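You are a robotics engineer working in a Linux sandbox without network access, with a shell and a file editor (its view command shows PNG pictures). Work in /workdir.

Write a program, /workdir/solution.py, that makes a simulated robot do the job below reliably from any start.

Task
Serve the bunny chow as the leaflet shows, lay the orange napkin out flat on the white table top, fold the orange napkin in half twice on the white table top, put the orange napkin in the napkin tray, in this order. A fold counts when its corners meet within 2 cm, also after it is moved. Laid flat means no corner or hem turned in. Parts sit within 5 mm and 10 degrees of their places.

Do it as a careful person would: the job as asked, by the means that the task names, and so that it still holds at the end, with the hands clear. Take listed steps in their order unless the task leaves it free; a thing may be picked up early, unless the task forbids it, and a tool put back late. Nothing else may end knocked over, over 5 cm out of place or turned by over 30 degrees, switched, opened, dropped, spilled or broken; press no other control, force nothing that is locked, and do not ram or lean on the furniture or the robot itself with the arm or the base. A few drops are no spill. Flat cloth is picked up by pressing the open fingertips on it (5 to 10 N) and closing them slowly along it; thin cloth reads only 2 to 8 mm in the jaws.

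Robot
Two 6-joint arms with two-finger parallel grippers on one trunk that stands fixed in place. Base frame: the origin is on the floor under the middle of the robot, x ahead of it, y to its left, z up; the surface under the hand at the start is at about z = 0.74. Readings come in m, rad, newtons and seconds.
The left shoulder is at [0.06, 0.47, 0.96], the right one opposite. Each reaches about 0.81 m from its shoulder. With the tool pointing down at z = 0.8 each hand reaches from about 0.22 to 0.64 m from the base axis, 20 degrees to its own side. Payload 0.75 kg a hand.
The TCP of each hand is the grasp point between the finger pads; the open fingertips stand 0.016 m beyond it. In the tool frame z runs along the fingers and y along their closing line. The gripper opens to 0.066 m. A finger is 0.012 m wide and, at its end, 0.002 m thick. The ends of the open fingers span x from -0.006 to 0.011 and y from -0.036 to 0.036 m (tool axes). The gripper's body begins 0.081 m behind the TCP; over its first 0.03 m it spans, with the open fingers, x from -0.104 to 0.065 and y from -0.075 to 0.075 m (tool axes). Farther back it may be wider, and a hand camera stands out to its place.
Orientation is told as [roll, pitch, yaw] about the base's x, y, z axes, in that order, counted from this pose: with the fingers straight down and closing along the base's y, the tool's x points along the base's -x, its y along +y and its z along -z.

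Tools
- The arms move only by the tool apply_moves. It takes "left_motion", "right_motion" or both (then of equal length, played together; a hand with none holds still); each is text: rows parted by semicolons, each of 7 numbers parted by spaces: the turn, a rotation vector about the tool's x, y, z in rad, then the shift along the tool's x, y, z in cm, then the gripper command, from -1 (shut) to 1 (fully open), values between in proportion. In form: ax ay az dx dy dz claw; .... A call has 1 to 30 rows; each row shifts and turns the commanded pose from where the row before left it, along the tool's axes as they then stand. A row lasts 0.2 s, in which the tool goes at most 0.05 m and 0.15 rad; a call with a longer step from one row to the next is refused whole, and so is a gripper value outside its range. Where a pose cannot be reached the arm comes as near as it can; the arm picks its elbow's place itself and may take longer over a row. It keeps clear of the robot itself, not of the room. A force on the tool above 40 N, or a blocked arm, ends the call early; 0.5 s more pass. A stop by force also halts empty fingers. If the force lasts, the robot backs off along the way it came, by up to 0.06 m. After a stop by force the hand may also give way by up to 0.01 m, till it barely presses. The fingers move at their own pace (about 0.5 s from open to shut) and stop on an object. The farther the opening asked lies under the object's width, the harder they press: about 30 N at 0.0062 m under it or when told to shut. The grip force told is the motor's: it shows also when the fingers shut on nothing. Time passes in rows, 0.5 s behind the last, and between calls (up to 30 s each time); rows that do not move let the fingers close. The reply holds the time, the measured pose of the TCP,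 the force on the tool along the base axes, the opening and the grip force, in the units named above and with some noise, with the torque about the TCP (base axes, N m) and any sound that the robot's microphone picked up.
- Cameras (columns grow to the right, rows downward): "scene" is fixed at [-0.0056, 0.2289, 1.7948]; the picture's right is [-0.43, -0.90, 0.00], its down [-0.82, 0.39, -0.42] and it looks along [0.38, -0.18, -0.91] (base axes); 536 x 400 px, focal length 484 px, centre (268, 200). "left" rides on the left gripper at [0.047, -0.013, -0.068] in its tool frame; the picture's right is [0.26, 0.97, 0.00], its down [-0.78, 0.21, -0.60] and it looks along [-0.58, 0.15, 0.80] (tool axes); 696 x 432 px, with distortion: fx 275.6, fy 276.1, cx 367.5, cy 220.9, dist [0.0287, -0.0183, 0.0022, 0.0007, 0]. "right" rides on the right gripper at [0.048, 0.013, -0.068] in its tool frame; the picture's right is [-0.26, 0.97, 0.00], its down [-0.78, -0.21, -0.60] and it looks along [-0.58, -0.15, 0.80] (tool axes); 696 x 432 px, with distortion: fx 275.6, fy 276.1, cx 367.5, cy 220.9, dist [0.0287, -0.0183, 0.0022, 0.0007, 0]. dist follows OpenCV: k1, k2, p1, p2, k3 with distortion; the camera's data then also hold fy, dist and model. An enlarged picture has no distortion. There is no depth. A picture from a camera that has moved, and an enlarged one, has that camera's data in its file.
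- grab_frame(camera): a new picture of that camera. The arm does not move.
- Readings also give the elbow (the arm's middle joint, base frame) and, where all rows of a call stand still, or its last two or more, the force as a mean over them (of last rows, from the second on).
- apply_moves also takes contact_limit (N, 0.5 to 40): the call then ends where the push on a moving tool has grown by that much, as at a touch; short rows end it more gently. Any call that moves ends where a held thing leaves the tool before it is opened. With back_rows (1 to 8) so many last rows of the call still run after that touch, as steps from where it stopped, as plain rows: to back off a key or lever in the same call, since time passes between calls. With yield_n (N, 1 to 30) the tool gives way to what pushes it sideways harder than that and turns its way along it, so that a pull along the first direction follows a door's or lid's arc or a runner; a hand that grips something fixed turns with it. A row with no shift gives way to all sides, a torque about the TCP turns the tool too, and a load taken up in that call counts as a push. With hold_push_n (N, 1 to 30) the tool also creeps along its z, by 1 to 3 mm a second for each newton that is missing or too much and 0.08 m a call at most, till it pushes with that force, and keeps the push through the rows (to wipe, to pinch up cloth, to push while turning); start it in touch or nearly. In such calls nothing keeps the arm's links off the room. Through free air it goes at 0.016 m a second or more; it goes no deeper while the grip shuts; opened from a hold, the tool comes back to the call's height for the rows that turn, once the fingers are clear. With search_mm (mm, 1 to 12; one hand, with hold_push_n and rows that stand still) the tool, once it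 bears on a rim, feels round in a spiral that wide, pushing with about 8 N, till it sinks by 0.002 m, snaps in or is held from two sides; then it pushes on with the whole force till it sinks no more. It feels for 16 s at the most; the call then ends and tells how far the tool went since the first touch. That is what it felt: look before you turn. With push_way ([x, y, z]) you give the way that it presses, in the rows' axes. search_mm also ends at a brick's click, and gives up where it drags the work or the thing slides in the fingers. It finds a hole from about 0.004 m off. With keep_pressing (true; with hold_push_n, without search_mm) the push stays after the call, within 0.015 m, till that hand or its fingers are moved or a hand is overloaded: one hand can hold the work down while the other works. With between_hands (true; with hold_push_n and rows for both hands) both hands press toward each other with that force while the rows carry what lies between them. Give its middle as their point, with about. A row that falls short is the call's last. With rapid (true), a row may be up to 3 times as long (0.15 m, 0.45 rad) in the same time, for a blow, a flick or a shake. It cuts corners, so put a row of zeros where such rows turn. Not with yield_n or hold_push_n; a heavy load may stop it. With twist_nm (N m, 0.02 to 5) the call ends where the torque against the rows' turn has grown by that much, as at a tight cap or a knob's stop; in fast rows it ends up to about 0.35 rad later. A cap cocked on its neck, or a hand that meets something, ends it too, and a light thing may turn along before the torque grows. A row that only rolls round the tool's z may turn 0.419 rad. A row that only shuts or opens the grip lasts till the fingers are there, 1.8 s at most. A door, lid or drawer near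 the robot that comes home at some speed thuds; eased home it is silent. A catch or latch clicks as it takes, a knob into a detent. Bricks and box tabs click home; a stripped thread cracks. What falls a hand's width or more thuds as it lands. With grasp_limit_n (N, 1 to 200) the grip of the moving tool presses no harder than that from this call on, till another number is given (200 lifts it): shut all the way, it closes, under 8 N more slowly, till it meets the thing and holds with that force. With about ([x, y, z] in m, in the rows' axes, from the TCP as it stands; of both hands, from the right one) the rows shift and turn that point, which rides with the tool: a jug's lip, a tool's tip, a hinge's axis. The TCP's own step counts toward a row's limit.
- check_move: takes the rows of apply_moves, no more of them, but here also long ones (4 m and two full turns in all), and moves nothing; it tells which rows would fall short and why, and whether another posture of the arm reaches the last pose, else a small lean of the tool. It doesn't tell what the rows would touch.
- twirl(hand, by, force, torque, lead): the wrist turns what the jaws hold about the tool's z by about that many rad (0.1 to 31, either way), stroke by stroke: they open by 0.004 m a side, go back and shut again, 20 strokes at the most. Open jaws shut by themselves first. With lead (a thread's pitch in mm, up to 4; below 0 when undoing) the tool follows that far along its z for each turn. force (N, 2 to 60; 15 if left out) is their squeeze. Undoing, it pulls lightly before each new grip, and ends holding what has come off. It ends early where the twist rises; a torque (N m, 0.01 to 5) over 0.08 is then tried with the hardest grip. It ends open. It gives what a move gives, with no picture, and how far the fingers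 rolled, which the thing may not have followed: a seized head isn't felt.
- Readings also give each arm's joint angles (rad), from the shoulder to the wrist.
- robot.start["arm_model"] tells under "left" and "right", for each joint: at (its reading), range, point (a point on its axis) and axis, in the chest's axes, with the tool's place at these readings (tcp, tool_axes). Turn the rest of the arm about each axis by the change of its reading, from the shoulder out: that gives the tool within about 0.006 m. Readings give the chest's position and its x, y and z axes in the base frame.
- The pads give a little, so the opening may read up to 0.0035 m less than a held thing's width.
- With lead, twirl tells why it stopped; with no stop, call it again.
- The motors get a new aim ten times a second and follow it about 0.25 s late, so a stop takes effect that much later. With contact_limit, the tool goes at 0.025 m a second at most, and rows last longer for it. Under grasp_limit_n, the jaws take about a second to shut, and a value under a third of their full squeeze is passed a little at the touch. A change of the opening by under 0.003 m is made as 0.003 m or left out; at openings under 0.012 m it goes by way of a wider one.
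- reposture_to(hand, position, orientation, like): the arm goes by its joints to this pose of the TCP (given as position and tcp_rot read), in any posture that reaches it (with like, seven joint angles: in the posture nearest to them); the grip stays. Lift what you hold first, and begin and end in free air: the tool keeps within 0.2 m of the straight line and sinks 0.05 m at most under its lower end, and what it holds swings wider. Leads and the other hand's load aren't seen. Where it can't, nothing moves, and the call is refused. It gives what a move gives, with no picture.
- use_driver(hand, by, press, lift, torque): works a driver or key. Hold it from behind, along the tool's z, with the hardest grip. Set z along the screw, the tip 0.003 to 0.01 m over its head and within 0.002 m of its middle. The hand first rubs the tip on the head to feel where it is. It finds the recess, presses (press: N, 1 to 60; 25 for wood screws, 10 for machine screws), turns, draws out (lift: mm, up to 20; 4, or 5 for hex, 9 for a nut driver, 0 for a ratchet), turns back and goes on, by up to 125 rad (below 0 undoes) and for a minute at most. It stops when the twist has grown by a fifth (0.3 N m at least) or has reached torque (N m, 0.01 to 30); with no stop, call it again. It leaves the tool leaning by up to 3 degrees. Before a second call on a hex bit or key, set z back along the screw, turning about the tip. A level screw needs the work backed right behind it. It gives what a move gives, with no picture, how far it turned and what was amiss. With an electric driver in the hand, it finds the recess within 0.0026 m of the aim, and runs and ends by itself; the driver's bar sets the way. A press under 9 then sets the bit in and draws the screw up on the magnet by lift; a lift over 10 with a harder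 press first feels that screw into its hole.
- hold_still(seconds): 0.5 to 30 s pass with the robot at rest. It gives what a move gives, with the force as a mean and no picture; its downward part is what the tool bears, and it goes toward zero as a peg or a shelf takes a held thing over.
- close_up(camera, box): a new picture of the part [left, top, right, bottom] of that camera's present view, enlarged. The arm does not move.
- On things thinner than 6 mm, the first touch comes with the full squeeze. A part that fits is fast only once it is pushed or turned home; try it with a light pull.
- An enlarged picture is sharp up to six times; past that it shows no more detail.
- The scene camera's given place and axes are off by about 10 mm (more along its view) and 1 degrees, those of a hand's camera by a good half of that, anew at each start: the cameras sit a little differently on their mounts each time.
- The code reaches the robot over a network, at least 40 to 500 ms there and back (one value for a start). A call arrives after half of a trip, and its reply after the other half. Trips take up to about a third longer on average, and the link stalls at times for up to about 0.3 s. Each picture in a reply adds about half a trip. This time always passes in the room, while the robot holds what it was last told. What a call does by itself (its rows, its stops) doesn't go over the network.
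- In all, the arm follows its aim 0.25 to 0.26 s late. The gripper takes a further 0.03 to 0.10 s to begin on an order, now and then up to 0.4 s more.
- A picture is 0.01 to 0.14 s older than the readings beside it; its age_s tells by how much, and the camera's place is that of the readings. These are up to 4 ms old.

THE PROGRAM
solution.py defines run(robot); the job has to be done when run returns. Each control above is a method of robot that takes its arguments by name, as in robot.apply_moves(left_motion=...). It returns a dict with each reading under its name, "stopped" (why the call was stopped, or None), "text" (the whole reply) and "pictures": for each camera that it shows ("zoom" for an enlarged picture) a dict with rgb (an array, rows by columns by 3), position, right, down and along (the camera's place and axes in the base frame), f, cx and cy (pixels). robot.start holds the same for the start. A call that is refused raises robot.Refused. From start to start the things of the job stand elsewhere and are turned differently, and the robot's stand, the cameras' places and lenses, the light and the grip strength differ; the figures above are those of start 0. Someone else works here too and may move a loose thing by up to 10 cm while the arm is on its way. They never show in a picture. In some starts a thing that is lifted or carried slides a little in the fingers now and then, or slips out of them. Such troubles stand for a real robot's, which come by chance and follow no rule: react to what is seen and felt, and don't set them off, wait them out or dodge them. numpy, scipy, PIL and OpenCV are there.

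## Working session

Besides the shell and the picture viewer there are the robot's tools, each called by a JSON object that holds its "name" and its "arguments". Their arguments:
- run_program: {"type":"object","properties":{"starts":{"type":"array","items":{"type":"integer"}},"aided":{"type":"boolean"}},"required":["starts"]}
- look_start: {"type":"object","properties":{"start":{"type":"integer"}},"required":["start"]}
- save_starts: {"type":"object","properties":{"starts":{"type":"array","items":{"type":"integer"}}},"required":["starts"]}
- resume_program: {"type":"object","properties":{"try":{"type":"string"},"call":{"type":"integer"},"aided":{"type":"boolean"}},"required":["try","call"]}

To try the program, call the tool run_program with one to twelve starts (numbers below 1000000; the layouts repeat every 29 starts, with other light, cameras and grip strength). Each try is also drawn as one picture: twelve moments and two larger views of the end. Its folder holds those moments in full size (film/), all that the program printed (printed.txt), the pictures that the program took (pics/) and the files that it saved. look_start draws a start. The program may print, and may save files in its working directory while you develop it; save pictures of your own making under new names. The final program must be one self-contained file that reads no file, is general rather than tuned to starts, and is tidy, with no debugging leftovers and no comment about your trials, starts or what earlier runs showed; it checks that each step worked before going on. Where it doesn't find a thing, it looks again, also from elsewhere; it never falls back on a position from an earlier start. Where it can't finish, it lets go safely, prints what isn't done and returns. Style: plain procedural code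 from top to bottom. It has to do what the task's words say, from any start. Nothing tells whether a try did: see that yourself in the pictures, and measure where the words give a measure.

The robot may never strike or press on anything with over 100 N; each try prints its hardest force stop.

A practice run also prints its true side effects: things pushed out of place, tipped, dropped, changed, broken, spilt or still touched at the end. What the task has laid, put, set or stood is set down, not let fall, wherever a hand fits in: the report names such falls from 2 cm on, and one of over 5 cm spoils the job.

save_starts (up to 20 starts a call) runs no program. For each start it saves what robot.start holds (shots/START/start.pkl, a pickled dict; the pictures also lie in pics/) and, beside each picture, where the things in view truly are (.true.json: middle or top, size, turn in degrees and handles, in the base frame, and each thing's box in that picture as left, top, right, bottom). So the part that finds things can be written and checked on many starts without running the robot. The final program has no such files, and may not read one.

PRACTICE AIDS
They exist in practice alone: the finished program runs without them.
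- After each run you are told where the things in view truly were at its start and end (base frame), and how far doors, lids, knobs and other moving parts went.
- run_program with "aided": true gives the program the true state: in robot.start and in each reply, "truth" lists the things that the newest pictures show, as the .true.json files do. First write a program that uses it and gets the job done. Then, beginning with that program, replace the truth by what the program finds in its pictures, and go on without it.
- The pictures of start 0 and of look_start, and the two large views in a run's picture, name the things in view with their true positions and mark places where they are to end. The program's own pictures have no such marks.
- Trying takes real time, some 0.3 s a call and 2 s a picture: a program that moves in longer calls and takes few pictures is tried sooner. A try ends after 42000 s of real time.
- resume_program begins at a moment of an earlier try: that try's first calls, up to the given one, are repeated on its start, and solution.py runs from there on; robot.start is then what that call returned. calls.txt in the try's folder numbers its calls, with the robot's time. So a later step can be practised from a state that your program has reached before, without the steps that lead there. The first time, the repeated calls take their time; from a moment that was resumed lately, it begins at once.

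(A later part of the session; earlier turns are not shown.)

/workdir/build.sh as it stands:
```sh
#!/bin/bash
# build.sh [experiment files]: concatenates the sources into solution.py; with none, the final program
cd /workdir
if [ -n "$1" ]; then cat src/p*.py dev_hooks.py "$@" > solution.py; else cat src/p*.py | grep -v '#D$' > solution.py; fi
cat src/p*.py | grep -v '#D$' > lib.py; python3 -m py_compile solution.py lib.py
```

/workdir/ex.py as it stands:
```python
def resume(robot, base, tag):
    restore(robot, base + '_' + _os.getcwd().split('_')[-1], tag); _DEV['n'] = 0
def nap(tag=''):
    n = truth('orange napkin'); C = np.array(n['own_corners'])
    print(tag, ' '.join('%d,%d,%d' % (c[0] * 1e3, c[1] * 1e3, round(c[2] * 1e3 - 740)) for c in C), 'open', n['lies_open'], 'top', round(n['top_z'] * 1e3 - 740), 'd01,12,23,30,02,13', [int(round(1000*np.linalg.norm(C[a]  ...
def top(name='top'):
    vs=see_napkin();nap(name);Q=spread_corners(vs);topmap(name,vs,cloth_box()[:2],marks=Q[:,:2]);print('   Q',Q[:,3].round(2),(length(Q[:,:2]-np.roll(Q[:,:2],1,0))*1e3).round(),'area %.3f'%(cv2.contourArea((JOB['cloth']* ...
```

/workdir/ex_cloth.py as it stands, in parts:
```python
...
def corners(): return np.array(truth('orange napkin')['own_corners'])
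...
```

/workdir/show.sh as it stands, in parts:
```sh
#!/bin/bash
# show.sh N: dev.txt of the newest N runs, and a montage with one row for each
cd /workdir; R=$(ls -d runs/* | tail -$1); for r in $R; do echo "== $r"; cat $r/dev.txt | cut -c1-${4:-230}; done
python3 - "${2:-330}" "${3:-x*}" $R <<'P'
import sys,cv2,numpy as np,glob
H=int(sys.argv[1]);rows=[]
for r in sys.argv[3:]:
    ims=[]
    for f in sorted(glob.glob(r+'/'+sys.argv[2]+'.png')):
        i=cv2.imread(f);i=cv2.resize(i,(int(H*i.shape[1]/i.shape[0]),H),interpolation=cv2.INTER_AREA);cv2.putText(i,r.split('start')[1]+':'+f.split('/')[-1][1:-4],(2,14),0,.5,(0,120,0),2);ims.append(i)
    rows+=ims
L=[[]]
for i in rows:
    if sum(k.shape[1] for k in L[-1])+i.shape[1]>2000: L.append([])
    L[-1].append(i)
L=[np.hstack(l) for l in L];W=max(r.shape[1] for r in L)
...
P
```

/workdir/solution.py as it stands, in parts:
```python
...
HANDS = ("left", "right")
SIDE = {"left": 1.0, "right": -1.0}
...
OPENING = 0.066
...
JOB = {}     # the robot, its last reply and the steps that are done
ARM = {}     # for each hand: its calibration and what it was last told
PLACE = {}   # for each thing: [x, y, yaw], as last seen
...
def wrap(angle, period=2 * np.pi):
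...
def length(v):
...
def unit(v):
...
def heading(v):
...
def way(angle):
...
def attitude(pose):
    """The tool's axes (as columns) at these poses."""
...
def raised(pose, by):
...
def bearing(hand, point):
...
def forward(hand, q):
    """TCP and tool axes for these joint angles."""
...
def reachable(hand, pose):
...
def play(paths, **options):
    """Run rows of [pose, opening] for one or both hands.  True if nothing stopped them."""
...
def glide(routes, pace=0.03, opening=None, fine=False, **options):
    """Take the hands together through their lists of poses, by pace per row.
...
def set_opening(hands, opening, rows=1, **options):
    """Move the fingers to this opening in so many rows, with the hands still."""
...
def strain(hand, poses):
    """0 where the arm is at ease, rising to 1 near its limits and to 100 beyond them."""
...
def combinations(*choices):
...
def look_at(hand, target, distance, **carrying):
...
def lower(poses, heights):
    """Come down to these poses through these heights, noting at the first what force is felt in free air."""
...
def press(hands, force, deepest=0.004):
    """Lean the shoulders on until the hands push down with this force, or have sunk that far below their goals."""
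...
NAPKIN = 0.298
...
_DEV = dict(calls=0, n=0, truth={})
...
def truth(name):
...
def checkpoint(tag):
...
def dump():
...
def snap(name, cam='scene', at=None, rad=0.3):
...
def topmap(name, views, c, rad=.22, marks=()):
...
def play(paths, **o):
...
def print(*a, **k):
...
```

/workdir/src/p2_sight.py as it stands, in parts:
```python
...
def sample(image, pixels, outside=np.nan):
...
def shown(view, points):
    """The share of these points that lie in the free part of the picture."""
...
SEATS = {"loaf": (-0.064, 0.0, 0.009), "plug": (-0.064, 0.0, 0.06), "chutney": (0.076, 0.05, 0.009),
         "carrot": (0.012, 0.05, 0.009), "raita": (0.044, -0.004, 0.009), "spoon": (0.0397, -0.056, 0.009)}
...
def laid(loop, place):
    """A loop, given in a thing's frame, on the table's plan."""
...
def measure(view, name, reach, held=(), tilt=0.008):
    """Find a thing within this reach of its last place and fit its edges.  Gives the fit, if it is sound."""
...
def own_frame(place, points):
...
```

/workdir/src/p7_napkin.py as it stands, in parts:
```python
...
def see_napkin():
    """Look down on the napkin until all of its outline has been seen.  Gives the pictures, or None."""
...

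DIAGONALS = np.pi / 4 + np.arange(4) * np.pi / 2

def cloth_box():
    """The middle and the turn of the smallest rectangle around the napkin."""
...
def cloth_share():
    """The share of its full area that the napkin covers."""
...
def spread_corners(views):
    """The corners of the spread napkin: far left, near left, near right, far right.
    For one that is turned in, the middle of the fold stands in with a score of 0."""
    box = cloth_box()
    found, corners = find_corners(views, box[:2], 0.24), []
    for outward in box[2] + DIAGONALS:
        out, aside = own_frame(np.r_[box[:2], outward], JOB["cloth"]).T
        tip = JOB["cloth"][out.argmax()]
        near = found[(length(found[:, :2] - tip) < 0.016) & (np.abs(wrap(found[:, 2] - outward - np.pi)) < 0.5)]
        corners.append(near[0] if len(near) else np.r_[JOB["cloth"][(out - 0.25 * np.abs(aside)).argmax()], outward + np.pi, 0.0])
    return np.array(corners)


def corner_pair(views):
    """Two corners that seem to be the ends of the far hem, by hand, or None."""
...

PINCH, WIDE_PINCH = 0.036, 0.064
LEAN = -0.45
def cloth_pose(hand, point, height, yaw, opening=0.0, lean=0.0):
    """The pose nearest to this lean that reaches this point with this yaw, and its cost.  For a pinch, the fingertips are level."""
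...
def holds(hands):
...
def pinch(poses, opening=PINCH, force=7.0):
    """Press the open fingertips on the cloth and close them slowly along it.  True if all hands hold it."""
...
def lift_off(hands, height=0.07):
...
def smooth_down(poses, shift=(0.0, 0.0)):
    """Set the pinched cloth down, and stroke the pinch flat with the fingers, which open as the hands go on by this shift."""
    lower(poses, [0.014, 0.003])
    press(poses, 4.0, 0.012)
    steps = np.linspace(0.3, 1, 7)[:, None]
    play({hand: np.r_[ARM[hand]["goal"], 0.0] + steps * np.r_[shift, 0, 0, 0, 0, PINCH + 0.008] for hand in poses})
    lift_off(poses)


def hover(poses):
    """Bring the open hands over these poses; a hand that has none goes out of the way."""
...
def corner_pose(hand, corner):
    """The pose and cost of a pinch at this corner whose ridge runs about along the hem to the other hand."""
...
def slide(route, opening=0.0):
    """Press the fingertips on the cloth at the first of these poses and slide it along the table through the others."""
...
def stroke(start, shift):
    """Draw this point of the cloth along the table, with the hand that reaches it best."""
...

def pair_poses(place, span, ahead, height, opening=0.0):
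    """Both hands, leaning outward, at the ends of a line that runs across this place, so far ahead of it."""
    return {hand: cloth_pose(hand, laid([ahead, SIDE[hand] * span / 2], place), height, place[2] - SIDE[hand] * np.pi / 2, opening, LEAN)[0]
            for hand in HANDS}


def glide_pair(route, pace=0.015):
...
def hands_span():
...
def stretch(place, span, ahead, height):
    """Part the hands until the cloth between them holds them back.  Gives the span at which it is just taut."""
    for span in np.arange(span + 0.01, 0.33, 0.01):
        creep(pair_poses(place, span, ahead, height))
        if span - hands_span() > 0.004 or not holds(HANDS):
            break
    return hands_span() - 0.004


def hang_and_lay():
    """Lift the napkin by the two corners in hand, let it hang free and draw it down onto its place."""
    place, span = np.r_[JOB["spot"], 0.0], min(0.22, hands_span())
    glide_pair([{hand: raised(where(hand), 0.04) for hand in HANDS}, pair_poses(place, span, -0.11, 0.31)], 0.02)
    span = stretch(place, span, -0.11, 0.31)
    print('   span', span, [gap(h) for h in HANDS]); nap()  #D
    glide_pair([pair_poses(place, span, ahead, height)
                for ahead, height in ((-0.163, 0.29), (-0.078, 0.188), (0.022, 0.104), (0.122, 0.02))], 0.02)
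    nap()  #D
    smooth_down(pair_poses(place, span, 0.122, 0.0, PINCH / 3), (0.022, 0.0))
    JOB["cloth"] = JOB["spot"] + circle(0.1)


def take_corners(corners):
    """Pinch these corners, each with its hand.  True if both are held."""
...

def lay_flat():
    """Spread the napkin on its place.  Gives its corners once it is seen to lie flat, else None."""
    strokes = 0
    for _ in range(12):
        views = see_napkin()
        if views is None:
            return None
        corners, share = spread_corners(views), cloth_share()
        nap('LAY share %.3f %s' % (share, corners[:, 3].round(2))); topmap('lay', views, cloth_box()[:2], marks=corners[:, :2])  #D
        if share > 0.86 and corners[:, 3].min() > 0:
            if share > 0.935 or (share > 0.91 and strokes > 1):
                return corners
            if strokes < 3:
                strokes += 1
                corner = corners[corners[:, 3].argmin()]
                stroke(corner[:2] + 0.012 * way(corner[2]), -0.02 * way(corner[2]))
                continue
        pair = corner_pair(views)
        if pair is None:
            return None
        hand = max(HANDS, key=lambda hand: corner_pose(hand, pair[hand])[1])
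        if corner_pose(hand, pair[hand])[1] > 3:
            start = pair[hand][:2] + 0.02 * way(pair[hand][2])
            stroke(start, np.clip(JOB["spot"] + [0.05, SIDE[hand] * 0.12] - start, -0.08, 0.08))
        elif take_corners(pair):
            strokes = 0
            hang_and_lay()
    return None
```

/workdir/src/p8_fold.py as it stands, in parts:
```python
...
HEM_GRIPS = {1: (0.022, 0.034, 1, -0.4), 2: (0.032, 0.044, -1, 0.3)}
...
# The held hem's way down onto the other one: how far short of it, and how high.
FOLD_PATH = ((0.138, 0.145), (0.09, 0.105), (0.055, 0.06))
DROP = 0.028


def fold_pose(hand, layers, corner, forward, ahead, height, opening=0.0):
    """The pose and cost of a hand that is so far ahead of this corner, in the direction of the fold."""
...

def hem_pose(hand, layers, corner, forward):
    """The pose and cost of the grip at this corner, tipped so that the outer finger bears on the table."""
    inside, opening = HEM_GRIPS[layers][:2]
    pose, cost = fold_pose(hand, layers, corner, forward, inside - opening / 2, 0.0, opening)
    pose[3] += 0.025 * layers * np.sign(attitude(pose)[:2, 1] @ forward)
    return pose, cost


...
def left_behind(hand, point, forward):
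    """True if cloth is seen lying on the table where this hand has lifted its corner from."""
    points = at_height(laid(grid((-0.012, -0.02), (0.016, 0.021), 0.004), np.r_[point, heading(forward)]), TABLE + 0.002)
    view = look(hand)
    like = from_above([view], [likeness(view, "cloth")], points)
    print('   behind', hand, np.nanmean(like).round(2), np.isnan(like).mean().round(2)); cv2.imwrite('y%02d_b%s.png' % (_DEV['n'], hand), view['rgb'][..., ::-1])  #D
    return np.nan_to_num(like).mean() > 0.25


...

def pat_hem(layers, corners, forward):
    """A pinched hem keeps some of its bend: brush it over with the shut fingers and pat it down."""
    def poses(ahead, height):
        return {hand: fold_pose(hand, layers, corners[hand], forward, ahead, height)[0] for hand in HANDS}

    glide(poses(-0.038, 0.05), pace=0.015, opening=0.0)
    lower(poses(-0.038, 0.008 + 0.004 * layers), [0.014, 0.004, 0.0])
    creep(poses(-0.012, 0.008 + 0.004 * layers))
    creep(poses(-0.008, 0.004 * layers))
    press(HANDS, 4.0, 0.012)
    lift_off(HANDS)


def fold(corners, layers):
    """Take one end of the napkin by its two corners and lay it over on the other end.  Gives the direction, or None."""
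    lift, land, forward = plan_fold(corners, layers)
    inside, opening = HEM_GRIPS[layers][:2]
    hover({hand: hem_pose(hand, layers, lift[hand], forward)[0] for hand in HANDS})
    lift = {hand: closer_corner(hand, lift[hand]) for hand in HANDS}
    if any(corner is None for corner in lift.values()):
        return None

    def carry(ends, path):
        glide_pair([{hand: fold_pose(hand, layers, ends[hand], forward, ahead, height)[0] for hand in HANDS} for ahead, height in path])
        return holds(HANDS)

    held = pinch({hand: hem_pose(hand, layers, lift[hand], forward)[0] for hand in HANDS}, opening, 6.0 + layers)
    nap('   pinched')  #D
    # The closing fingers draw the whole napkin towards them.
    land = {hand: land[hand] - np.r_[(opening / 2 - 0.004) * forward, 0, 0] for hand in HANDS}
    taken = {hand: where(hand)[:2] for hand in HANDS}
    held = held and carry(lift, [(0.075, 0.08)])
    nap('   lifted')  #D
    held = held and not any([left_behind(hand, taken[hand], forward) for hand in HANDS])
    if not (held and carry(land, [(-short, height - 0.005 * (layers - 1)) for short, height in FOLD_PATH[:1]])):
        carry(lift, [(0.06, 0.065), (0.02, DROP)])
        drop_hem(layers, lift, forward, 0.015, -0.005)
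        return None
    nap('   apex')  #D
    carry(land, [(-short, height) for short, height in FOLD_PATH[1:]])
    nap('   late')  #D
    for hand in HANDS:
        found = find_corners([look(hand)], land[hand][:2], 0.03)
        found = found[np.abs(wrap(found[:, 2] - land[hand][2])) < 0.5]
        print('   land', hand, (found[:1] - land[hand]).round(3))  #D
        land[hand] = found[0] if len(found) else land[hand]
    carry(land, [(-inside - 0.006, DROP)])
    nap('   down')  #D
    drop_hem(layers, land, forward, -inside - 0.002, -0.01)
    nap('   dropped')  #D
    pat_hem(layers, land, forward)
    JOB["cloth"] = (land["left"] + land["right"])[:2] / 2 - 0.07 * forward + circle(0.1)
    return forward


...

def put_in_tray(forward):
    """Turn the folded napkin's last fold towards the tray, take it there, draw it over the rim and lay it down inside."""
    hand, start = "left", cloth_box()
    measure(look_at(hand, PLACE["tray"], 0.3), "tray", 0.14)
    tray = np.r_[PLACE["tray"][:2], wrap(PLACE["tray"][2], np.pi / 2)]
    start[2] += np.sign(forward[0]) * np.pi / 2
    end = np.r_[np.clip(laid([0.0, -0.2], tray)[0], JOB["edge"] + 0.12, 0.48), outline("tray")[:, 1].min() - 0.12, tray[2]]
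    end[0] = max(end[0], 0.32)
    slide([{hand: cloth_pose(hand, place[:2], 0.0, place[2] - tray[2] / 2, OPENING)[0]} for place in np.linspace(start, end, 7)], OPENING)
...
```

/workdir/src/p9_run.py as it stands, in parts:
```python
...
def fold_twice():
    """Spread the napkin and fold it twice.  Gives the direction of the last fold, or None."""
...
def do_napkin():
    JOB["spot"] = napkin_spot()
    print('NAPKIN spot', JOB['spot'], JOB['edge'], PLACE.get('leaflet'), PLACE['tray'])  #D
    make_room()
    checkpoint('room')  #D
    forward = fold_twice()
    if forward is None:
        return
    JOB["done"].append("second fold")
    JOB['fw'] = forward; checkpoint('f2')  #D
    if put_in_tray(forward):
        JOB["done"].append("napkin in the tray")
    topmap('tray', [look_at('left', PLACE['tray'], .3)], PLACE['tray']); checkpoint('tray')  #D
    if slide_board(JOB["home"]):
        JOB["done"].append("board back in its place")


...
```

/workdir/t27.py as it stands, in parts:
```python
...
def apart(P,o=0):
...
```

View /workdir/v/a.png

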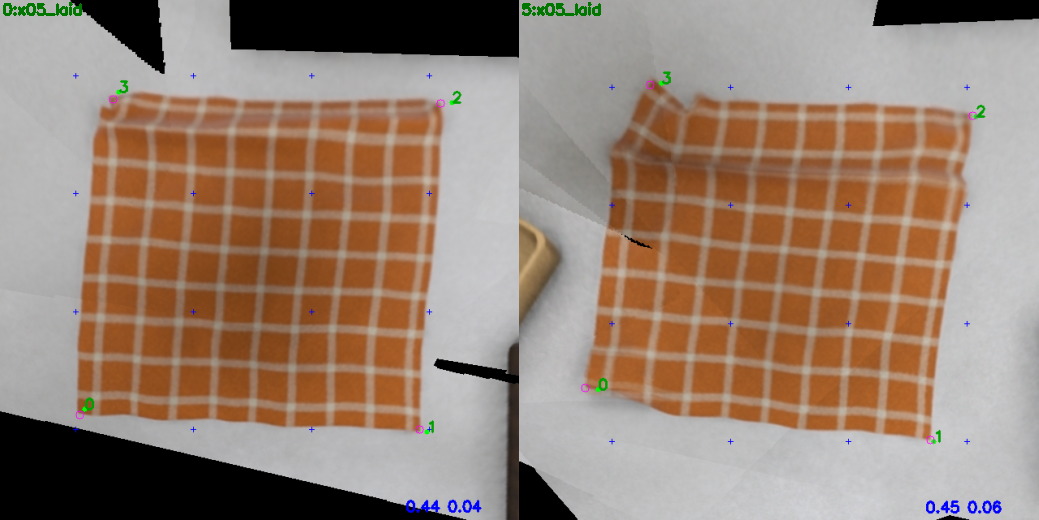

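```bash
cd /workdir && cp -r src src_bak_1850 && python3 - <<'E'
import re
p='src/p7_napkin.py';s=open(p).read()
s=s.replace("PINCH, WIDE_PINCH = 0.036, 0.064","PINCH = 0.036")
s=s.replace("""    steps = np.linspace(0.3, 1, 7)[:, None]
    play({hand: np.r_[ARM[hand]["goal"], 0.0] + steps * np.r_[shift, 0, 0, 0, 0, PINCH + 0.008] for hand in poses})""",
"""    steps = np.linspace(0.3, 1, 8)[:, None]
    play({hand: np.r_[ARM[hand]["goal"], 0.0] + steps * np.r_[shift, 0, 0, 0, 0, PINCH + 0.01] for hand in poses})""")
s=s.replace("""((-0.163, 0.29), (-0.078, 0.188), (0.022, 0.104), (0.122, 0.02))], 0.02)
    nap()  #D
    smooth_down(pair_poses(place, span, 0.122, 0.0, PINCH / 3), (0.022, 0.0))""","""((-0.163, 0.29), (-0.078, 0.188), (0.022, 0.104), (0.128, 0.05))], 0.02)
    glide_pair([pair_poses(place, span, 0.122, 0.02)], 0.01)
    nap()  #D
    smooth_down(pair_poses(place, span, 0.122, 0.0, PINCH / 3), (0.023, 0.0))""")
s=s.replace('''def pair_poses(place''','''def outward_stroke(hand, corner, inward, pull):
    """The first and last pose of a fingertip that draws this corner outward, from as near to it as the hand reaches."""
    plans = []
    for inset, twist in combinations([0.026, 0.05, 0.08, 0.11], [-0.8, 0.0, 0.8]):
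        ends = [cloth_pose(hand, corner + depth * inward, 0.0, bearing(hand, corner) + twist) for depth in (inset, inset - pull)]
        plans.append((ends[0][1] + ends[1][1] + 150 * inset, ends[0][0], ends[1][0]))
    cost, first, last = min(plans, key=lambda plan: plan[0])
    print('   pull', hand, round(cost, 1), first, round(pull, 3))  #D
    return first, np.r_[last[:3], first[3:]] if reachable(hand, np.r_[last[:3], first[3:]]) else last


def tighten(corners):
    """Draw the ridges out of the spread napkin: two fingertips pull opposite corners apart, along each diagonal."""
    for ends in (corners[[0, 2], :2], corners[[1, 3], :2]):
        across = ends[1] - ends[0]
        pull = np.clip((NAPKIN * np.sqrt(2) - length(across)) / 2 + 0.006, 0.01, 0.03)
        strokes = {hand: outward_stroke(hand, end, SIDE[hand] * unit(across), pull) for hand, end in zip(HANDS, ends)}
        slide([{hand: strokes[hand][step] for hand in HANDS} for step in (0, 1)])
        nap('   tightened')  #D


def pair_poses(place''')
open(p,'w').write(s)
E
cat > e35.py <<'E'
def run(robot):
    resume(robot,{'0':'092','5':'095'}[_os.getcwd().split('start')[-1]],'laid')
    try:
        tighten(JOB['Q']);vs,Q=top('tight');JOB['Q']=Q;checkpoint('tight')
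        if Q[:,3].min()<.5: tighten(Q);vs,Q=top('tight2');JOB['Q']=Q;checkpoint('tight2')
    finally: dump()
E
./build.sh ex.py e29.py e35.py && python3 undef.py solution.py
```

```text
undefined []
```

{"name": "resume_program", "arguments": {"try": "092_start0", "call": 286, "aided": true}}

```text
start 0: the program ran to its end; ended at 558 s after 63 calls; force stops 0; side effects: none; picture: runs/098_start0/film.png
truly, at the start (base frame, m): serving board middle [0.292, -0.208, 0.748], turned -93.0 degrees; curry-filled loaf middle [0.448, -0.098, 0.77], turned 59.0 degrees; bread plug middle [0.383, 0.008, 0.752], turned -14.0 degrees; sambal spoon middle [0.485, -0.198, 0.746], turned -155.0 degrees; carrot sambal dish middle [0.55, -0.083, 0.756], turned 143.0 degrees; chutney dish middle [0.382, -0.402, 0.756], turned -6.0 degrees; raita dish middle [0.277, -0.375, 0.756], turned -136.0 degrees; orange napkin middle [0.471, 0.186, 0.759], its own corners [[0.447, 0.205, 0.741], [0.422, 0.133, 0.749], [0.506, 0.051, 0.741], [0.531, 0.258, 0.743]], 28% lying open; tray top [0.389, 0.428, 0.745], turned -78.0 degrees; napkin tray middle [0.389, 0.428, 0.754], turned -78.0 degrees; leaflet middle [0.715, -0.168, 0.873], turned -92.0 degrees
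truly, at the end (base frame, m): serving board middle [0.287, -0.284, 0.748], turned -92.0 degrees; curry-filled loaf middle [0.289, -0.221, 0.779], turned -92.0 degrees; bread plug middle [0.289, -0.223, 0.812], turned 88.0 degrees; sambal spoon middle [0.229, -0.323, 0.755], turned -92.0 degrees; carrot sambal dish middle [0.337, -0.298, 0.765], turned 169.0 degrees; chutney dish middle [0.334, -0.362, 0.765], turned -106.0 degrees; raita dish middle [0.282, -0.329, 0.765], turned 134.0 degrees; orange napkin middle [0.457, 0.041, 0.741], its own corners [[0.319, 0.192, 0.741], [0.303, -0.101, 0.741], [0.589, -0.11, 0.741], [0.607, 0.179, 0.741]], 97% lying open; white table top top [0.506, 0.04, 0.74], turned -90.0 degrees; tray top [0.389, 0.428, 0.745], turned -78.0 degrees; leaflet middle [0.715, -0.168, 0.873], turned -92.0 degrees
```

{"name": "resume_program", "arguments": {"try": "095_start5", "call": 281, "aided": true}}

```text
start 5: the program ran to its end; ended at 571 s after 33 calls; force stops 0; side effects: none; picture: runs/099_start5/film.png
truly, at the start (base frame, m): serving board middle [0.329, -0.271, 0.748], turned -88.0 degrees; curry-filled loaf middle [0.518, -0.321, 0.77], turned -5.0 degrees; bread plug middle [0.604, -0.318, 0.752], turned -85.0 degrees; sambal spoon middle [0.504, -0.141, 0.746], turned 44.0 degrees; carrot sambal dish middle [0.59, -0.513, 0.756], turned 118.0 degrees; chutney dish middle [0.546, -0.425, 0.756], turned -122.0 degrees; raita dish middle [0.296, -0.529, 0.756], turned -164.0 degrees; orange napkin middle [0.461, 0.053, 0.763], its own corners [[0.442, 0.082, 0.74], [0.4, 0.023, 0.754], [0.485, -0.08, 0.741], [0.515, 0.132, 0.743]], 29% lying open; white table top top [0.556, -0.06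, 0.74], turned -90.0 degrees; tray top [0.428, 0.373, 0.745], turned -123.0 degrees; napkin tray middle [0.428, 0.373, 0.754], turned -123.0 degrees
truly, at the end (base frame, m): serving board middle [0.329, -0.286, 0.748], turned -87.0 degrees; curry-filled loaf middle [0.325, -0.223, 0.779], turned -87.0 degrees; bread plug middle [0.326, -0.225, 0.812], turned 93.0 degrees; sambal spoon middle [0.275, -0.329, 0.755], turned -87.0 degrees; carrot sambal dish middle [0.379, -0.295, 0.765], turned 31.0 degrees; chutney dish middle [0.382, -0.359, 0.765], turned 151.0 degrees; raita dish middle [0.327, -0.33, 0.765], turned 137.0 degrees; orange napkin middle [0.45, 0.046, 0.741], its own corners [[0.313, 0.201, 0.741], [0.296, -0.084, 0.741], [0.584, -0.117, 0.741], [0.602, 0.174, 0.749]], 95% lying open; white table top top [0.556, -0.06, 0.74], turned -90.0 degrees
```

```bash
cd /workdir && ./show.sh 2 480
```

```text
== runs/098_start0
   pull left 4.4 [ 0.561   0.1503  0.74   -0.15   -0.15    0.2739] 0.026
   pull right 3.9 [ 0.3192 -0.0743  0.74   -0.     -0.      0.2052] 0.026
   tightened 319,182,1 299,-104,1 577,-106,1 601,179,1 open 0.93 top 11 d01,12,23,30,02,13 [287, 278, 286, 282, 387, 414]
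   pull left 3.9 [ 0.3291  0.1764  0.74   -0.     -0.     -1.6269] 0.015
   pull right 5.4 [ 0.5591 -0.0903  0.74   -0.     -0.375   0.6093] 0.015
   tightened 315,190,1 300,-103,1 585,-114,1 603,175,1 open 0.98 top 10 d01,12,23,30,02,13 [293, 285, 290, 288, 407, 411]
tight 315,190,1 300,-103,1 585,-114,1 603,175,1 open 0.98 top 10 d01,12,23,30,02,13 [293, 285, 290, 288, 407, 411]
   Q [0.   0.93 0.89 0.44] [284. 288. 294. 284.] area 0.933
checkpoint tight call 317 time 494.0
   pull left 4.5 [ 0.577   0.1613  0.74    0.225  -0.15   -1.2973] 0.014
   pull right 3.9 [ 0.318  -0.0795  0.74   -0.     -0.      0.2011] 0.014
   tightened 321,186,1 304,-103,1 586,-106,1 606,181,1 open 0.94 top 11 d01,12,23,30,02,13 [289, 282, 288, 285, 394, 415]
   pull left 3.9 [ 0.3264  0.1775  0.74   -0.     -0.     -1.6318] 0.013
   pull right 5.7 [ 0.5655 -0.0859  0.74    0.3    -0.3    -0.1907] 0.013
   tightened 319,192,1 303,-101,1 589,-110,1 607,179,1 open 0.97 top 11 d01,12,23,30,02,13 [293, 286, 290, 288, 405, 413]
tight2 319,192,1 303,-101,1 589,-110,1 607,179,1 open 0.97 top 11 d01,12,23,30,02,13 [293, 286, 290, 288, 405, 413]
   Q [0.   0.88 0.94 0.44] [287. 285. 294. 284.] area 0.932
checkpoint tight2 call 349 time 557.5
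== runs/099_start5
   pull left 5.0 [ 0.5816  0.1519  0.74   -0.225  -0.225   0.2915] 0.025
   pull right 3.9 [ 0.3221 -0.053   0.74   -0.     -0.      0.2282] 0.025
   tightened 312,202,1 287,-89,1 580,-107,1 602,184,9 open 0.99 top 9 d01,12,23,30,02,13 [292, 294, 292, 291, 409, 417]
   pull left 3.9 [ 0.3606  0.2016  0.74   -0.     -0.     -1.5133] 0.016
   pull right 5.6 [ 0.5607 -0.0838  0.74   -0.     -0.375   0.6157] 0.016
   tightened 313,201,1 296,-84,1 584,-117,1 602,174,9 open 0.95 top 9 d01,12,23,30,02,13 [286, 290, 292, 290, 418, 400]
tight 313,201,1 296,-84,1 584,-117,1 602,174,9 open 0.95 top 9 d01,12,23,30,02,13 [286, 290, 292, 290, 418, 400]
   Q [0.76 0.89 0.94 0.63] [297. 293. 286. 292.] area 0.927
checkpoint tight call 314 time 569.9
```

View /workdir/v/a.png

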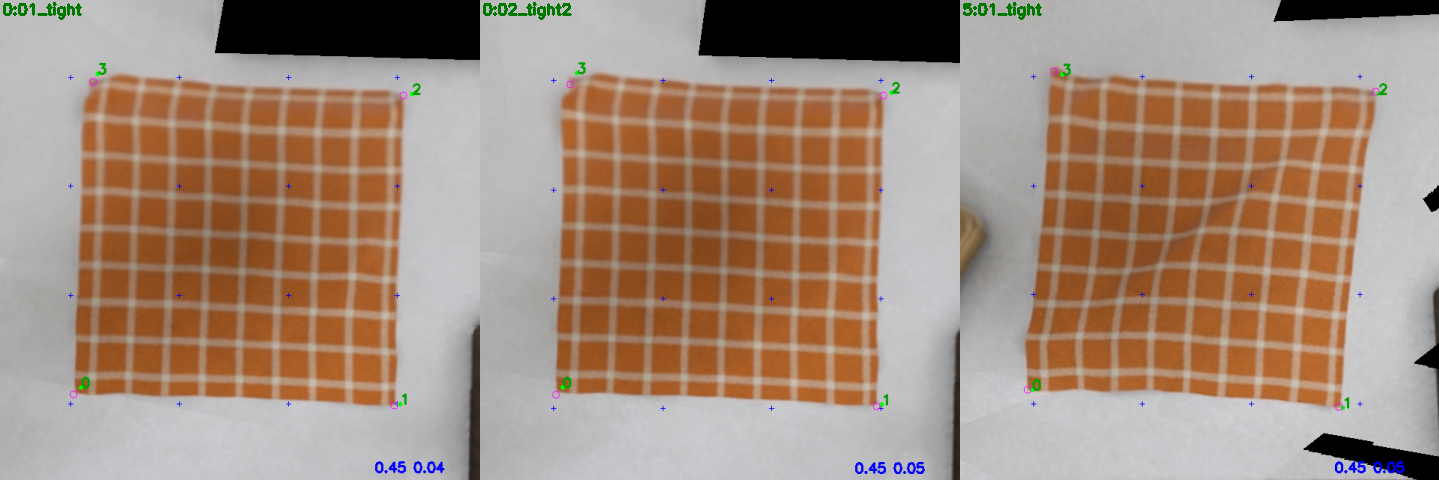

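```bash
cd /workdir && python3 - <<'E'
p='src/p7_napkin.py';s=open(p).read()
a=s.index('def outward_stroke');b=s.index('def pair_poses')
s=s[:a]+'''def outward_stroke(hand, corner, inward, pull):
    """The first and last pose of a fingertip that draws this corner outward, from as near to it as the hand reaches."""
    plans = []
    for inset, twist in combinations([0.016, 0.04, 0.07, 0.1], [-0.8, 0.0, 0.8]):
        last, cost = cloth_pose(hand, corner + (inset - pull) * inward, 0.0, bearing(hand, corner) + twist)
        first = last + np.r_[pull * inward, 0, 0, 0, 0]
        plans.append((cost + strain(hand, first) + 150 * inset, first, last))
    print('   pull', hand, round(min(p[0] for p in plans), 1), round(pull, 3))  #D
    return min(plans, key=lambda plan: plan[0])[1:]


def tighten(corners):
    """Draw the ridges out of the spread napkin: two fingertips pull the ends of its slacker diagonal apart."""
    ends = min(corners[[0, 2]], corners[[1, 3]], key=lambda ends: length(ends[0, :2] - ends[1, :2]) - 0.012 * (ends[:, 3].min() == 0))
    across = ends[1, :2] - ends[0, :2]
    pull = np.clip((DIAGONAL - length(across)) / 2 + 0.004, 0.006, 0.028)
    strokes = {hand: outward_stroke(hand, end[:2], SIDE[hand] * unit(across), pull) for hand, end in zip(HANDS, ends)}
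    slide([{hand: strokes[hand][step] for hand in HANDS} for step in (0, 1)])


'''+s[b:]
s=s.replace("DIAGONALS = np.pi / 4 + np.arange(4) * np.pi / 2","DIAGONAL = 0.416")
s=s.replace("for outward in box[2] + DIAGONALS:","for outward in box[2] + np.pi / 4 + np.arange(4) * np.pi / 2:")
s=s.replace("""        if span - hands_span() > 0.004 or not holds(HANDS):""","""        if span - hands_span() > 0.004 or not holds(HANDS):""")
a=s.index('def lay_flat')
s=s[:a]+'''def lay_flat():
    """Spread the napkin on its place.  Gives its corners once it is seen to lie flat, else None."""
    pulls = lifts = 0
    while lifts < 5:
        views = see_napkin()
        if views is None:
            return None
        corners, share = spread_corners(views), cloth_share()
        slack = DIAGONAL - length(corners[:2, :2] - corners[2:, :2]).min()
        nap('LAY share %.3f slack %.0f %s' % (share, slack * 1e3, corners[:, 3].round(2))); topmap('lay', views, cloth_box()[:2], marks=corners[:, :2])  #D
        if corners[:, 3].min() > 0 and share > 0.935 - 0.007 * pulls and slack < 0.01 + 0.002 * pulls:
            return corners
        if share > 0.8 and pulls < 4:
            pulls += 1
            tighten(corners)
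            continue
        pair, pulls, lifts = corner_pair(views), 0, lifts + 1
        if pair is None:
            return None
        hand = max(HANDS, key=lambda hand: corner_pose(hand, pair[hand])[1])
        if corner_pose(hand, pair[hand])[1] > 3:
            start = pair[hand][:2] + 0.02 * way(pair[hand][2])
            stroke(start, np.clip(JOB["spot"] + [0.05, SIDE[hand] * 0.12] - start, -0.08, 0.08))
        elif take_corners(pair):
            hang_and_lay()
    return None
'''
open(p,'w').write(s)

p='src/p8_fold.py';s=open(p).read()
a=s.index('def pat_hem');b=s.index('def fold(')
s=s[:a]+'''def iron_hem(layers, corners, forward):
    """A pinched hem keeps some of its bend: one finger pins the cloth behind it while the other brushes it out and presses it down."""
    def row(hand, opening, tip):
        pose = fold_pose(hand, layers, corners[hand], forward, -0.035, 0.002 * layers + abs(tip) * opening / 2, OPENING)[0]
        return np.r_[tipped(pose, forward, tip) + np.r_[(opening / 2 - 0.033) * forward, 0, 0, 0, 0], opening]

    start = {hand: row(hand, 0.013, 0.06)[:6] for hand in HANDS}
    glide({hand: raised(pose, 0.05) for hand, pose in start.items()}, pace=0.015, opening=0.013)
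    lower(start, [0.022, 0.012, 0.003])
    press(HANDS, 5.0, 0.012)
    play({hand: [row(hand, opening, 0.06) for opening in np.linspace(0.02, 0.062, 8)] for hand in HANDS})
    nap('   brushed'); snap('brushed', 'left')  #D
    play({hand: [row(hand, 0.062, tip) for tip in (0.02, -0.02, -0.06)] for hand in HANDS})
    lift_off(HANDS)


'''+s[b:]
s=s.replace('''def hem_pose(hand, layers, corner, forward):
    """The pose and cost of the grip at this corner, tipped so that the outer finger bears on the table."""
    inside, opening = HEM_GRIPS[layers][:2]
    pose, cost = fold_pose(hand, layers, corner, forward, inside - opening / 2, 0.0, opening)
    pose[3] += 0.025 * layers * np.sign(attitude(pose)[:2, 1] @ forward)
    return pose, cost
''','''def tipped(pose, forward, angle):
    """This pose, rolled so that the finger that is behind in this direction is the lower one."""
    return pose + [0, 0, 0, angle * np.sign(attitude(pose)[:2, 1] @ forward), 0, 0]


def hem_pose(hand, layers, corner, forward):
    """The pose and cost of the grip at this corner, tipped so that the outer finger bears on the table."""
    inside, opening = HEM_GRIPS[layers][:2]
    pose, cost = fold_pose(hand, layers, corner, forward, inside - opening / 2, 0.0, opening)
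    return tipped(pose, forward, 0.025 * layers), cost
''')
s=s.replace("FOLD_PATH = ((0.138, 0.145),","FOLD_PATH = ((0.138, 0.139),")
s=s.replace("opening, 6.0 + layers)","opening, 7.0 * layers)")
s=s.replace("[(-short, height - 0.005 * (layers - 1)) for short, height in FOLD_PATH[:1]]","[(-short, height) for short, height in FOLD_PATH[:1]]")
s=s.replace("    pat_hem(layers, land, forward)\n","    iron_hem(layers, land, forward)\n    meet('   ironed')  #D\n")
s=s.replace("    nap('   dropped')  #D\n","    meet('   dropped'); snap('dropped', 'left')  #D\n")
s=s.replace("    nap('   down')  #D\n","    meet('   down')  #D\n")
s=s.replace("    nap('   late')  #D\n","").replace("    nap('   apex')  #D\n","    meet('   apex')  #D\n").replace("    nap('   lifted')  #D\n","    meet('   lifted')  #D\n").replace("    nap('   pinched')  #D\n    # The","    meet('   pinched')  #D\n    # The")
s=s.replace("""    inside, opening = HEM_GRIPS[layers][:2]
    hover(""","""    inside, opening = HEM_GRIPS[layers][:2]
    meet('FOLD %d %s' % (layers, forward.round(2)), forward)  #D
    hover(""")
s=s.replace("    nap('   brushed'); snap","    meet('   brushed'); snap")
s=s.replace("; cv2.imwrite('y%02d_b%s.png' % (_DEV['n'], hand), view['rgb'][..., ::-1])","")
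a=s.index('def put_in_tray')
s=s[:a]+'''def closed_corner(forward):
    """The corner of the twice folded napkin where both folds meet, and the way out from it."""
    box = cloth_box()
    outward = heading(np.array([-np.sign(forward[0]), 1.0]))
    outward = outward + wrap(box[2] + np.pi / 4 - outward, np.pi / 2)
    reach = own_frame(np.r_[box[:2], outward - np.pi / 4], JOB["cloth"])
    tip = [np.median(reach[(reach[:, k] > 0.05) & (np.abs(reach[:, 1 - k] - 0.03) < 0.025), k]) for k in (0, 1)]
    return laid(tip, np.r_[box[:2], outward - np.pi / 4]), outward


def plan_carry(hand, tip, outward):
    """The poses of the grip on the closed corner, and of its way over the tray's corner and down inside."""
    plans = []
    for entry, flip in combinations(PLACE["tray"][2] + np.pi / 4 + np.arange(4) * np.pi / 2, [-np.pi / 2, np.pi / 2]):
        entry = np.pi / 2 + wrap(entry - np.pi / 2)
        grip, cost = cloth_pose(hand, tip - (CORNER_GRIP[0] - CORNER_GRIP[1] / 2) * way(outward), 0.0, outward + flip, CORNER_GRIP[1])
        steps = [cloth_pose(hand, PLACE["tray"][:2] + ahead * way(entry), height, entry + flip)
                 for ahead, height in ((-0.11, 0.08), (0.025, 0.07), (0.065, 0.02))]
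        poses = [tipped(grip, -way(outward), 0.1), raised(grip, 0.05) + np.r_[0.02 * way(outward), 0, 0, 0, 0]] + [pose for pose, _ in steps]
        cost += sum(cost for _, cost in steps) + 3 * abs(entry - np.pi / 2) + 3 * abs(entry - outward) + 5 * abs(poses[2][5] - grip[5]) // np.pi * 10
        plans.append((cost, poses))
    print('   carry costs', [round(p[0]) for p in plans], 'out %.0f' % np.degrees(outward), PLACE['tray'])  #D
    return min(plans, key=lambda plan: plan[0])[1]


def put_in_tray(forward):
    """Take the folded napkin by its closed corner, which keeps its layers together, and draw it into the tray."""
    hand = "left"
    measure(look_at(hand, PLACE["tray"], 0.3), "tray", 0.14)
    if see_napkin() is None:
        return False
    grip, *route = plan_carry(hand, *closed_corner(forward))
    print('   carry', np.array([grip, *route]).round(3).tolist()); rel('   start')  #D
    hover({hand: grip})
    if not pinch({hand: grip}, CORNER_GRIP[1], 16.0):
        smooth_down({hand: grip})
        return False
    rel('   pinched')  #D
    glide({hand: route[:2]}, pace=0.015)
    rel('   rim'); snap('rim', 'left')  #D
    glide({hand: route[2:]}, pace=0.015)
    rel('   in')  #D
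    set_opening([hand], 0.04, 3)
    lift_off([hand])
    rel('TRAY')  #D
    return True
'''
s=s.replace("DROP = 0.028\n","DROP = 0.028\n# The grip that carries the folded napkin: how far inside its closed corner, and the opening.\nCORNER_GRIP = (0.05, 0.06)\n")
s=s.replace(" + 5 * abs(poses[2][5] - grip[5]) // np.pi * 10"," + 50 * (abs(poses[2][5] - grip[5]) > np.pi)")
open(p,'w').write(s)
p='src/p9_run.py';s=open(p).read()
s=s.replace("topmap('tray', [look_at('left', PLACE['tray'], .3)], PLACE['tray'])","topmap('tray', [look_at('left', PLACE['tray'], .25)], PLACE['tray'], .14)")
open(p,'w').write(s)
E
cat >> ex.py <<'E'
def RUN(): return int(_os.getcwd().split('/')[-1][:3])
def rel(tag=''):
    n=truth('orange napkin');C=np.array(n['own_corners']);D=length(C[:,None]-C[None])
    u=unit(C[:,:2].mean(0)-np.array(n['centre'][:2]));a=heading(u)+np.pi/4;R=(C-C[3]);R[:,:2]=np.c_[R[:,:2]@way(a),R[:,:2]@way(a+np.pi/2)]
    print(tag,'max %d'%round(D.max()*1e3),'rel',' '.join('%d,%d,%d'%tuple(np.round(r*1e3)) for r in R[:3]),'c3',(C[3]*1e3-[0,0,740]).round(),'open',n['lies_open'],'top',round(n['top_z']*1e3-740))
def meet(tag,fw=None):
    """each lifted corner less the corner that it is to meet: ahead, to the left, up"""
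    n=truth('orange napkin');C=np.array(n['own_corners'])
    if fw is not None:
        o=np.argsort(C[:,:2]@fw);lf=np.array([-fw[1],fw[0]]);P=[(i,[j for j in o[2:] if (i-j)%2][0] if length(C[o[0]]-C[o[1]])<.1 else min(o[2:],key=lambda j:abs((C[j]-C[i])[:2]@lf))) for i in sorted(o[:2],key=lambda i:-C[i,1] if length(C[o[0]]-C[o[1]])>.1 else C[i,2])]
        _DEV['meet']=(fw,lf,P);nap(tag);return
    fw,lf,P=_DEV['meet']
    print(tag,' '.join('%d>%d: %d,%d,%d'%(i,j,round((C[i]-C[j])[:2]@fw*1e3),round((C[i]-C[j])[:2]@lf*1e3),round((C[i]-C[j])[2]*1e3)) for i,j in P),'open',n['lies_open'],'top',round(n['top_z']*1e3-740))
E
cat > e35.py <<'E'
def run(robot):
    resume(robot,'098','tight2')
    try:
        JOB['done']=list(SEATS);f=fold_twice()
        if f is not None:
            JOB['fw']=f;checkpoint('f2');put_in_tray(f);topmap('tray',[look_at('left',PLACE['tray'],.25)],PLACE['tray'],.14)
    finally: dump()
E
./build.sh ex.py e35.py && python3 undef.py solution.py; sed -n 1,140p src/p2_sight.py
```

```text
undefined []


# ---------------------------------------------------------------- pictures

def camera_axes(picture):
    u, _, v = np.linalg.svd(np.array([picture["right"], picture["down"], picture["along"]], float).T)
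    return u @ v


def camera_at(hand, tcp, axes, fault):
    """Place and axes of a hand's camera when its tool is here."""
    offset, mounted = ARM[hand]["mount"]
    return tcp + axes @ (offset + fault[9:12]), axes @ spin(fault[12:15]) @ mounted


def project(view, points):
    local = (points - view["eye"]) @ view["axes"]
    return local[..., :2] / np.maximum(local[..., 2:], 1e-4) * view["focal"] + view["centre"]


def ground_point(view, pixels, z):
    """Where the rays through these pixels meet the level z."""
    ray = at_height((np.asarray(pixels, float) - view["centre"]) / view["focal"], 1.0) @ view["axes"].T
    return view["eye"] + ray * (z - view["eye"][2]) / np.minimum(ray[..., 2:], -1e-3)


def sample(image, pixels, outside=np.nan):
    pixels = np.clip(pixels, -9, 9999).astype(np.float32)
    return cv2.remap(image, pixels[..., 0], pixels[..., 1], cv2.INTER_LINEAR, borderValue=(outside,) * 3)


def finger_points(opening, sign, back):
    """The four corners of a finger's cross-section, so far behind its end (tool frame)."""
    inner, outer = opening / 2 + 0.092 * back, opening / 2 + 0.0017 + 0.407 * back
    near, far, z = 0.0085 + 0.204 * back, -0.0014 - 0.352 * back, TIP[2] - back
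    return np.array([[near, sign * outer, z], [near, sign * inner, z], [far, sign * inner, z], [far, sign * outer, z]])


def place_view(view):
    """Work out where a picture was taken from, and which part of it the fingers leave free."""
    hand, fault = view["hand"], ARM[view["hand"]]["fault"]
    tcp, axes = true_tool(hand, view["joints"], fault)
    view["eye"], view["axes"] = camera_at(hand, tcp, axes, fault)
    view["tool"] = (tcp + axes @ TIP, axes)
    free = view["inside"].copy()
    for sign in (-1, 1):
        wedge = np.vstack([finger_points(view["gap"], sign, back) for back in (0.0, 0.07)])
        root = np.vstack([finger_points(view["gap"], sign, back) for back in (0.033, 0.07)])
        root = np.vstack([root, finger_points(view["gap"] + 0.03, sign, 0.047), finger_points(view["gap"] + 0.05, sign, 0.06)])
        for points in (wedge, root):
            outline = cv2.convexHull(np.clip(project(view, tcp + points @ axes.T), -3000, 3000).astype(np.int32))
            cv2.fillConvexPoly(free, outline, 0)
    view["free"] = cv2.erode(free, np.ones((7, 7), np.uint8)) > 0
    return view


def table_colour(rgb, cast):
    """The colour of the white table in this picture; cast is its hue, if that is known."""
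    pixels = cv2.blur(rgb, (5, 5))[::4, ::4].reshape(-1, 3) + 1.0
    if cast is not None:
        grey = np.ptp(np.log(pixels / cast), axis=1) < 0.07
        grey &= pixels[:, 1] > 0.5 * cast[1]
        if grey.mean() < 0.1:
            return cast
        pixels = pixels[grey]
    colour = np.median(pixels[pixels[:, 2] >= np.percentile(pixels[:, 2], 75)], 0)
    return colour if cast is None else cast / cast[1] * colour[1]


def make_view(hand, picture):
    """A hand camera's picture, freed of distortion and measured against the table's colour.
    'tone' holds brightness, redness and yellowness as differences, 'hue' as log ratios."""
    focal = np.array([picture["f"], picture.get("fy", picture["f"])], float)
    centre = np.array([picture["cx"], picture["cy"]], float)
    matrix = np.array([[focal[0], 0, centre[0]], [0, focal[1], centre[1]], [0, 0, 1]])
    dist = np.array(picture.get("dist", np.zeros(5)), float)
    rgb = cv2.undistort(picture["rgb"], matrix, dist)
    inside = (cv2.undistort(np.full(rgb.shape[:2], 255, np.uint8), matrix, dist) == 255).astype(np.uint8)
    white = table_colour(rgb, ARM[hand]["white"])
    level = (cv2.GaussianBlur(rgb.astype(np.float32), (0, 0), 0.7) / white).astype(np.float32)
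    mix = np.array([[0, 1, 0], [1, -1, 0], [0, 1, -1]], np.float32)
    offset, mounted = ARM[hand]["mount"]
    axes = camera_axes(picture) @ mounted.T
    return place_view(dict(hand=hand, rgb=rgb, inside=inside, focal=focal, centre=centre, gap=gap(hand), white=white,
                           tone=cv2.transform(level, mix), hue=cv2.transform(np.log(level + 0.045), mix),
                           joints=inverse(hand, picture["position"] - axes @ offset, axes)))


def look(hand):
    """A picture taken once the hand has come to rest."""
    tcp, axes = read_tool(hand, JOB["reply"])
    last = tcp + axes @ ARM[hand]["mount"][0]
    for _ in range(4):
        picture = JOB["robot"].grab_frame(camera=hand)["pictures"][hand]
        moved, last = length(last - picture["position"]), np.array(picture["position"])
        if moved < 0.0007:
            break
    return make_view(hand, picture)


def look_closer(view, points):
    """An enlarged picture of the part of a view that shows these points."""
    pixels, size = project(view, points), np.array(view["rgb"].shape[1::-1])
    half = np.clip(np.max((np.ptp(pixels, axis=0) + 30) / size), 0.25, 1.0) * size / 2
    middle = np.clip((pixels.min(0) + pixels.max(0)) / 2, half, size - half)
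    box = np.r_[middle - half, middle + half].round().astype(int).tolist()
    return make_view(view["hand"], JOB["robot"].close_up(camera=view["hand"], box=box)["pictures"]["zoom"])


def shown(view, points):
    """The share of these points that lie in the free part of the picture."""
    return float(sample(view["free"].astype(np.float32), project(view, points)[None], 0.0).mean())


def between(value, low, high, soft):
    return np.clip(np.minimum(value - low, high - value) / soft + 0.5, 0, 1)


def likeness(view, stuff):
    """From 0 to 1: how much each pixel looks like this stuff; NaN where the fingers are."""
    light, red, yellow = np.moveaxis(view["hue"], -1, 0)
    if stuff == "table":
        like = between(np.hypot(red, yellow), -1, 0.055, 0.04) * between(light, -0.9, 9, 0.3)
    elif stuff == "dark wood":
        like = between(red, 0.07, 0.36, 0.06) * between(yellow - red, -0.25, 0.03, 0.06) * between(light, -9, -0.35, 0.2)
    elif stuff == "pale wood":
        like = between(red, 0.09, 0.29, 0.05) * between(yellow - red, 0.07, 0.33, 0.06) * between(light, -1.1, 9, 0.2)
    elif stuff == "bread":
        like = between(red, 0.012, 0.1, 0.025) * between(yellow, 0.075, 0.25, 0.04) * between(light, -0.7, 9, 0.2)
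    elif stuff == "orange":
        like = between(red, 0.28, 9, 0.1) * between(yellow, 0.3, 9, 0.1) * between(light, -1.3, 9, 0.2)
    elif stuff == "cloth":
        near = cv2.dilate(((red > 0.33) & (yellow > 0.2) & (light > -1.9)).astype(np.uint8), np.ones((15, 15), np.uint8))
        like = near * between(red, 0.12, 9, 0.1) * between(yellow, 0.06, 9, 0.04)
    elif stuff == "chutney":
        like = between(red, 0.15, 9, 0.1) * between(red - yellow, 0.1, 9, 0.1) * between(light, -9, -0.9, 0.3)
    else:
        like = between(red, -0.09, -0.008, 0.016) * between(yellow, 0.04, 0.2, 0.03) * between(light, -0.7, 9, 0.2)
    return np.where(view["free"], like, np.nan).astype(np.float32)
```

```bash
cd /workdir && python3 - <<'E'
p='src/p2_sight.py';s=open(p).read()
a=s.index('def ground_point');b=s.index('def sample(');s=s[:a]+s[b:]
a=s.index('def look_closer');b=s.index('def shown(');s=s[:a]+s[b:]
open(p,'w').write(s)
E
./build.sh ex.py e35.py && python3 undef.py solution.py
```

```text
undefined []
```

{"name": "resume_program", "arguments": {"try": "098_start0", "call": 349, "aided": true}}

```text
start 0: the program ran to its end; ended at 876 s after 183 calls; force stops 0; side effects: none; picture: runs/100_start0/film.png
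truly, at the start (base frame, m): serving board middle [0.292, -0.208, 0.748], turned -93.0 degrees; curry-filled loaf middle [0.448, -0.098, 0.77], turned 59.0 degrees; bread plug middle [0.383, 0.008, 0.752], turned -14.0 degrees; sambal spoon middle [0.485, -0.198, 0.746], turned -155.0 degrees; carrot sambal dish middle [0.55, -0.083, 0.756], turned 143.0 degrees; chutney dish middle [0.382, -0.402, 0.756], turned -6.0 degrees; raita dish middle [0.277, -0.375, 0.756], turned -136.0 degrees; orange napkin middle [0.471, 0.186, 0.759], its own corners [[0.447, 0.205, 0.741], [0.422, 0.133, 0.749], [0.506, 0.051, 0.741], [0.531, 0.258, 0.743]], 28% lying open; tray top [0.389, 0.428, 0.745], turned -78.0 degrees; napkin tray middle [0.389, 0.428, 0.754], turned -78.0 degrees; leaflet middle [0.715, -0.168, 0.873], turned -92.0 degrees
truly, at the end (base frame, m): serving board middle [0.287, -0.284, 0.748], turned -92.0 degrees; curry-filled loaf middle [0.289, -0.221, 0.779], turned -92.0 degrees; bread plug middle [0.289, -0.223, 0.812], turned 88.0 degrees; sambal spoon middle [0.229, -0.323, 0.755], turned -92.0 degrees; carrot sambal dish middle [0.337, -0.298, 0.765], turned 169.0 degrees; chutney dish middle [0.334, -0.362, 0.765], turned -106.0 degrees; raita dish middle [0.282, -0.329, 0.765], turned 134.0 degrees; orange napkin middle [0.495, 0.026, 0.742], its own corners [[0.551, 0.148, 0.741], [0.575, -0.108, 0.753], [0.541, -0.125, 0.741], [0.549, 0.168, 0.741]], 51% lying open; white table top top [0.506, 0.04, 0.74], turned -90.0 degrees; tray top [0.389, 0.428, 0.745], turned -78.0 degrees; leaflet middle [0.715, -0.168, 0.873], turned -92.0 degrees
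```

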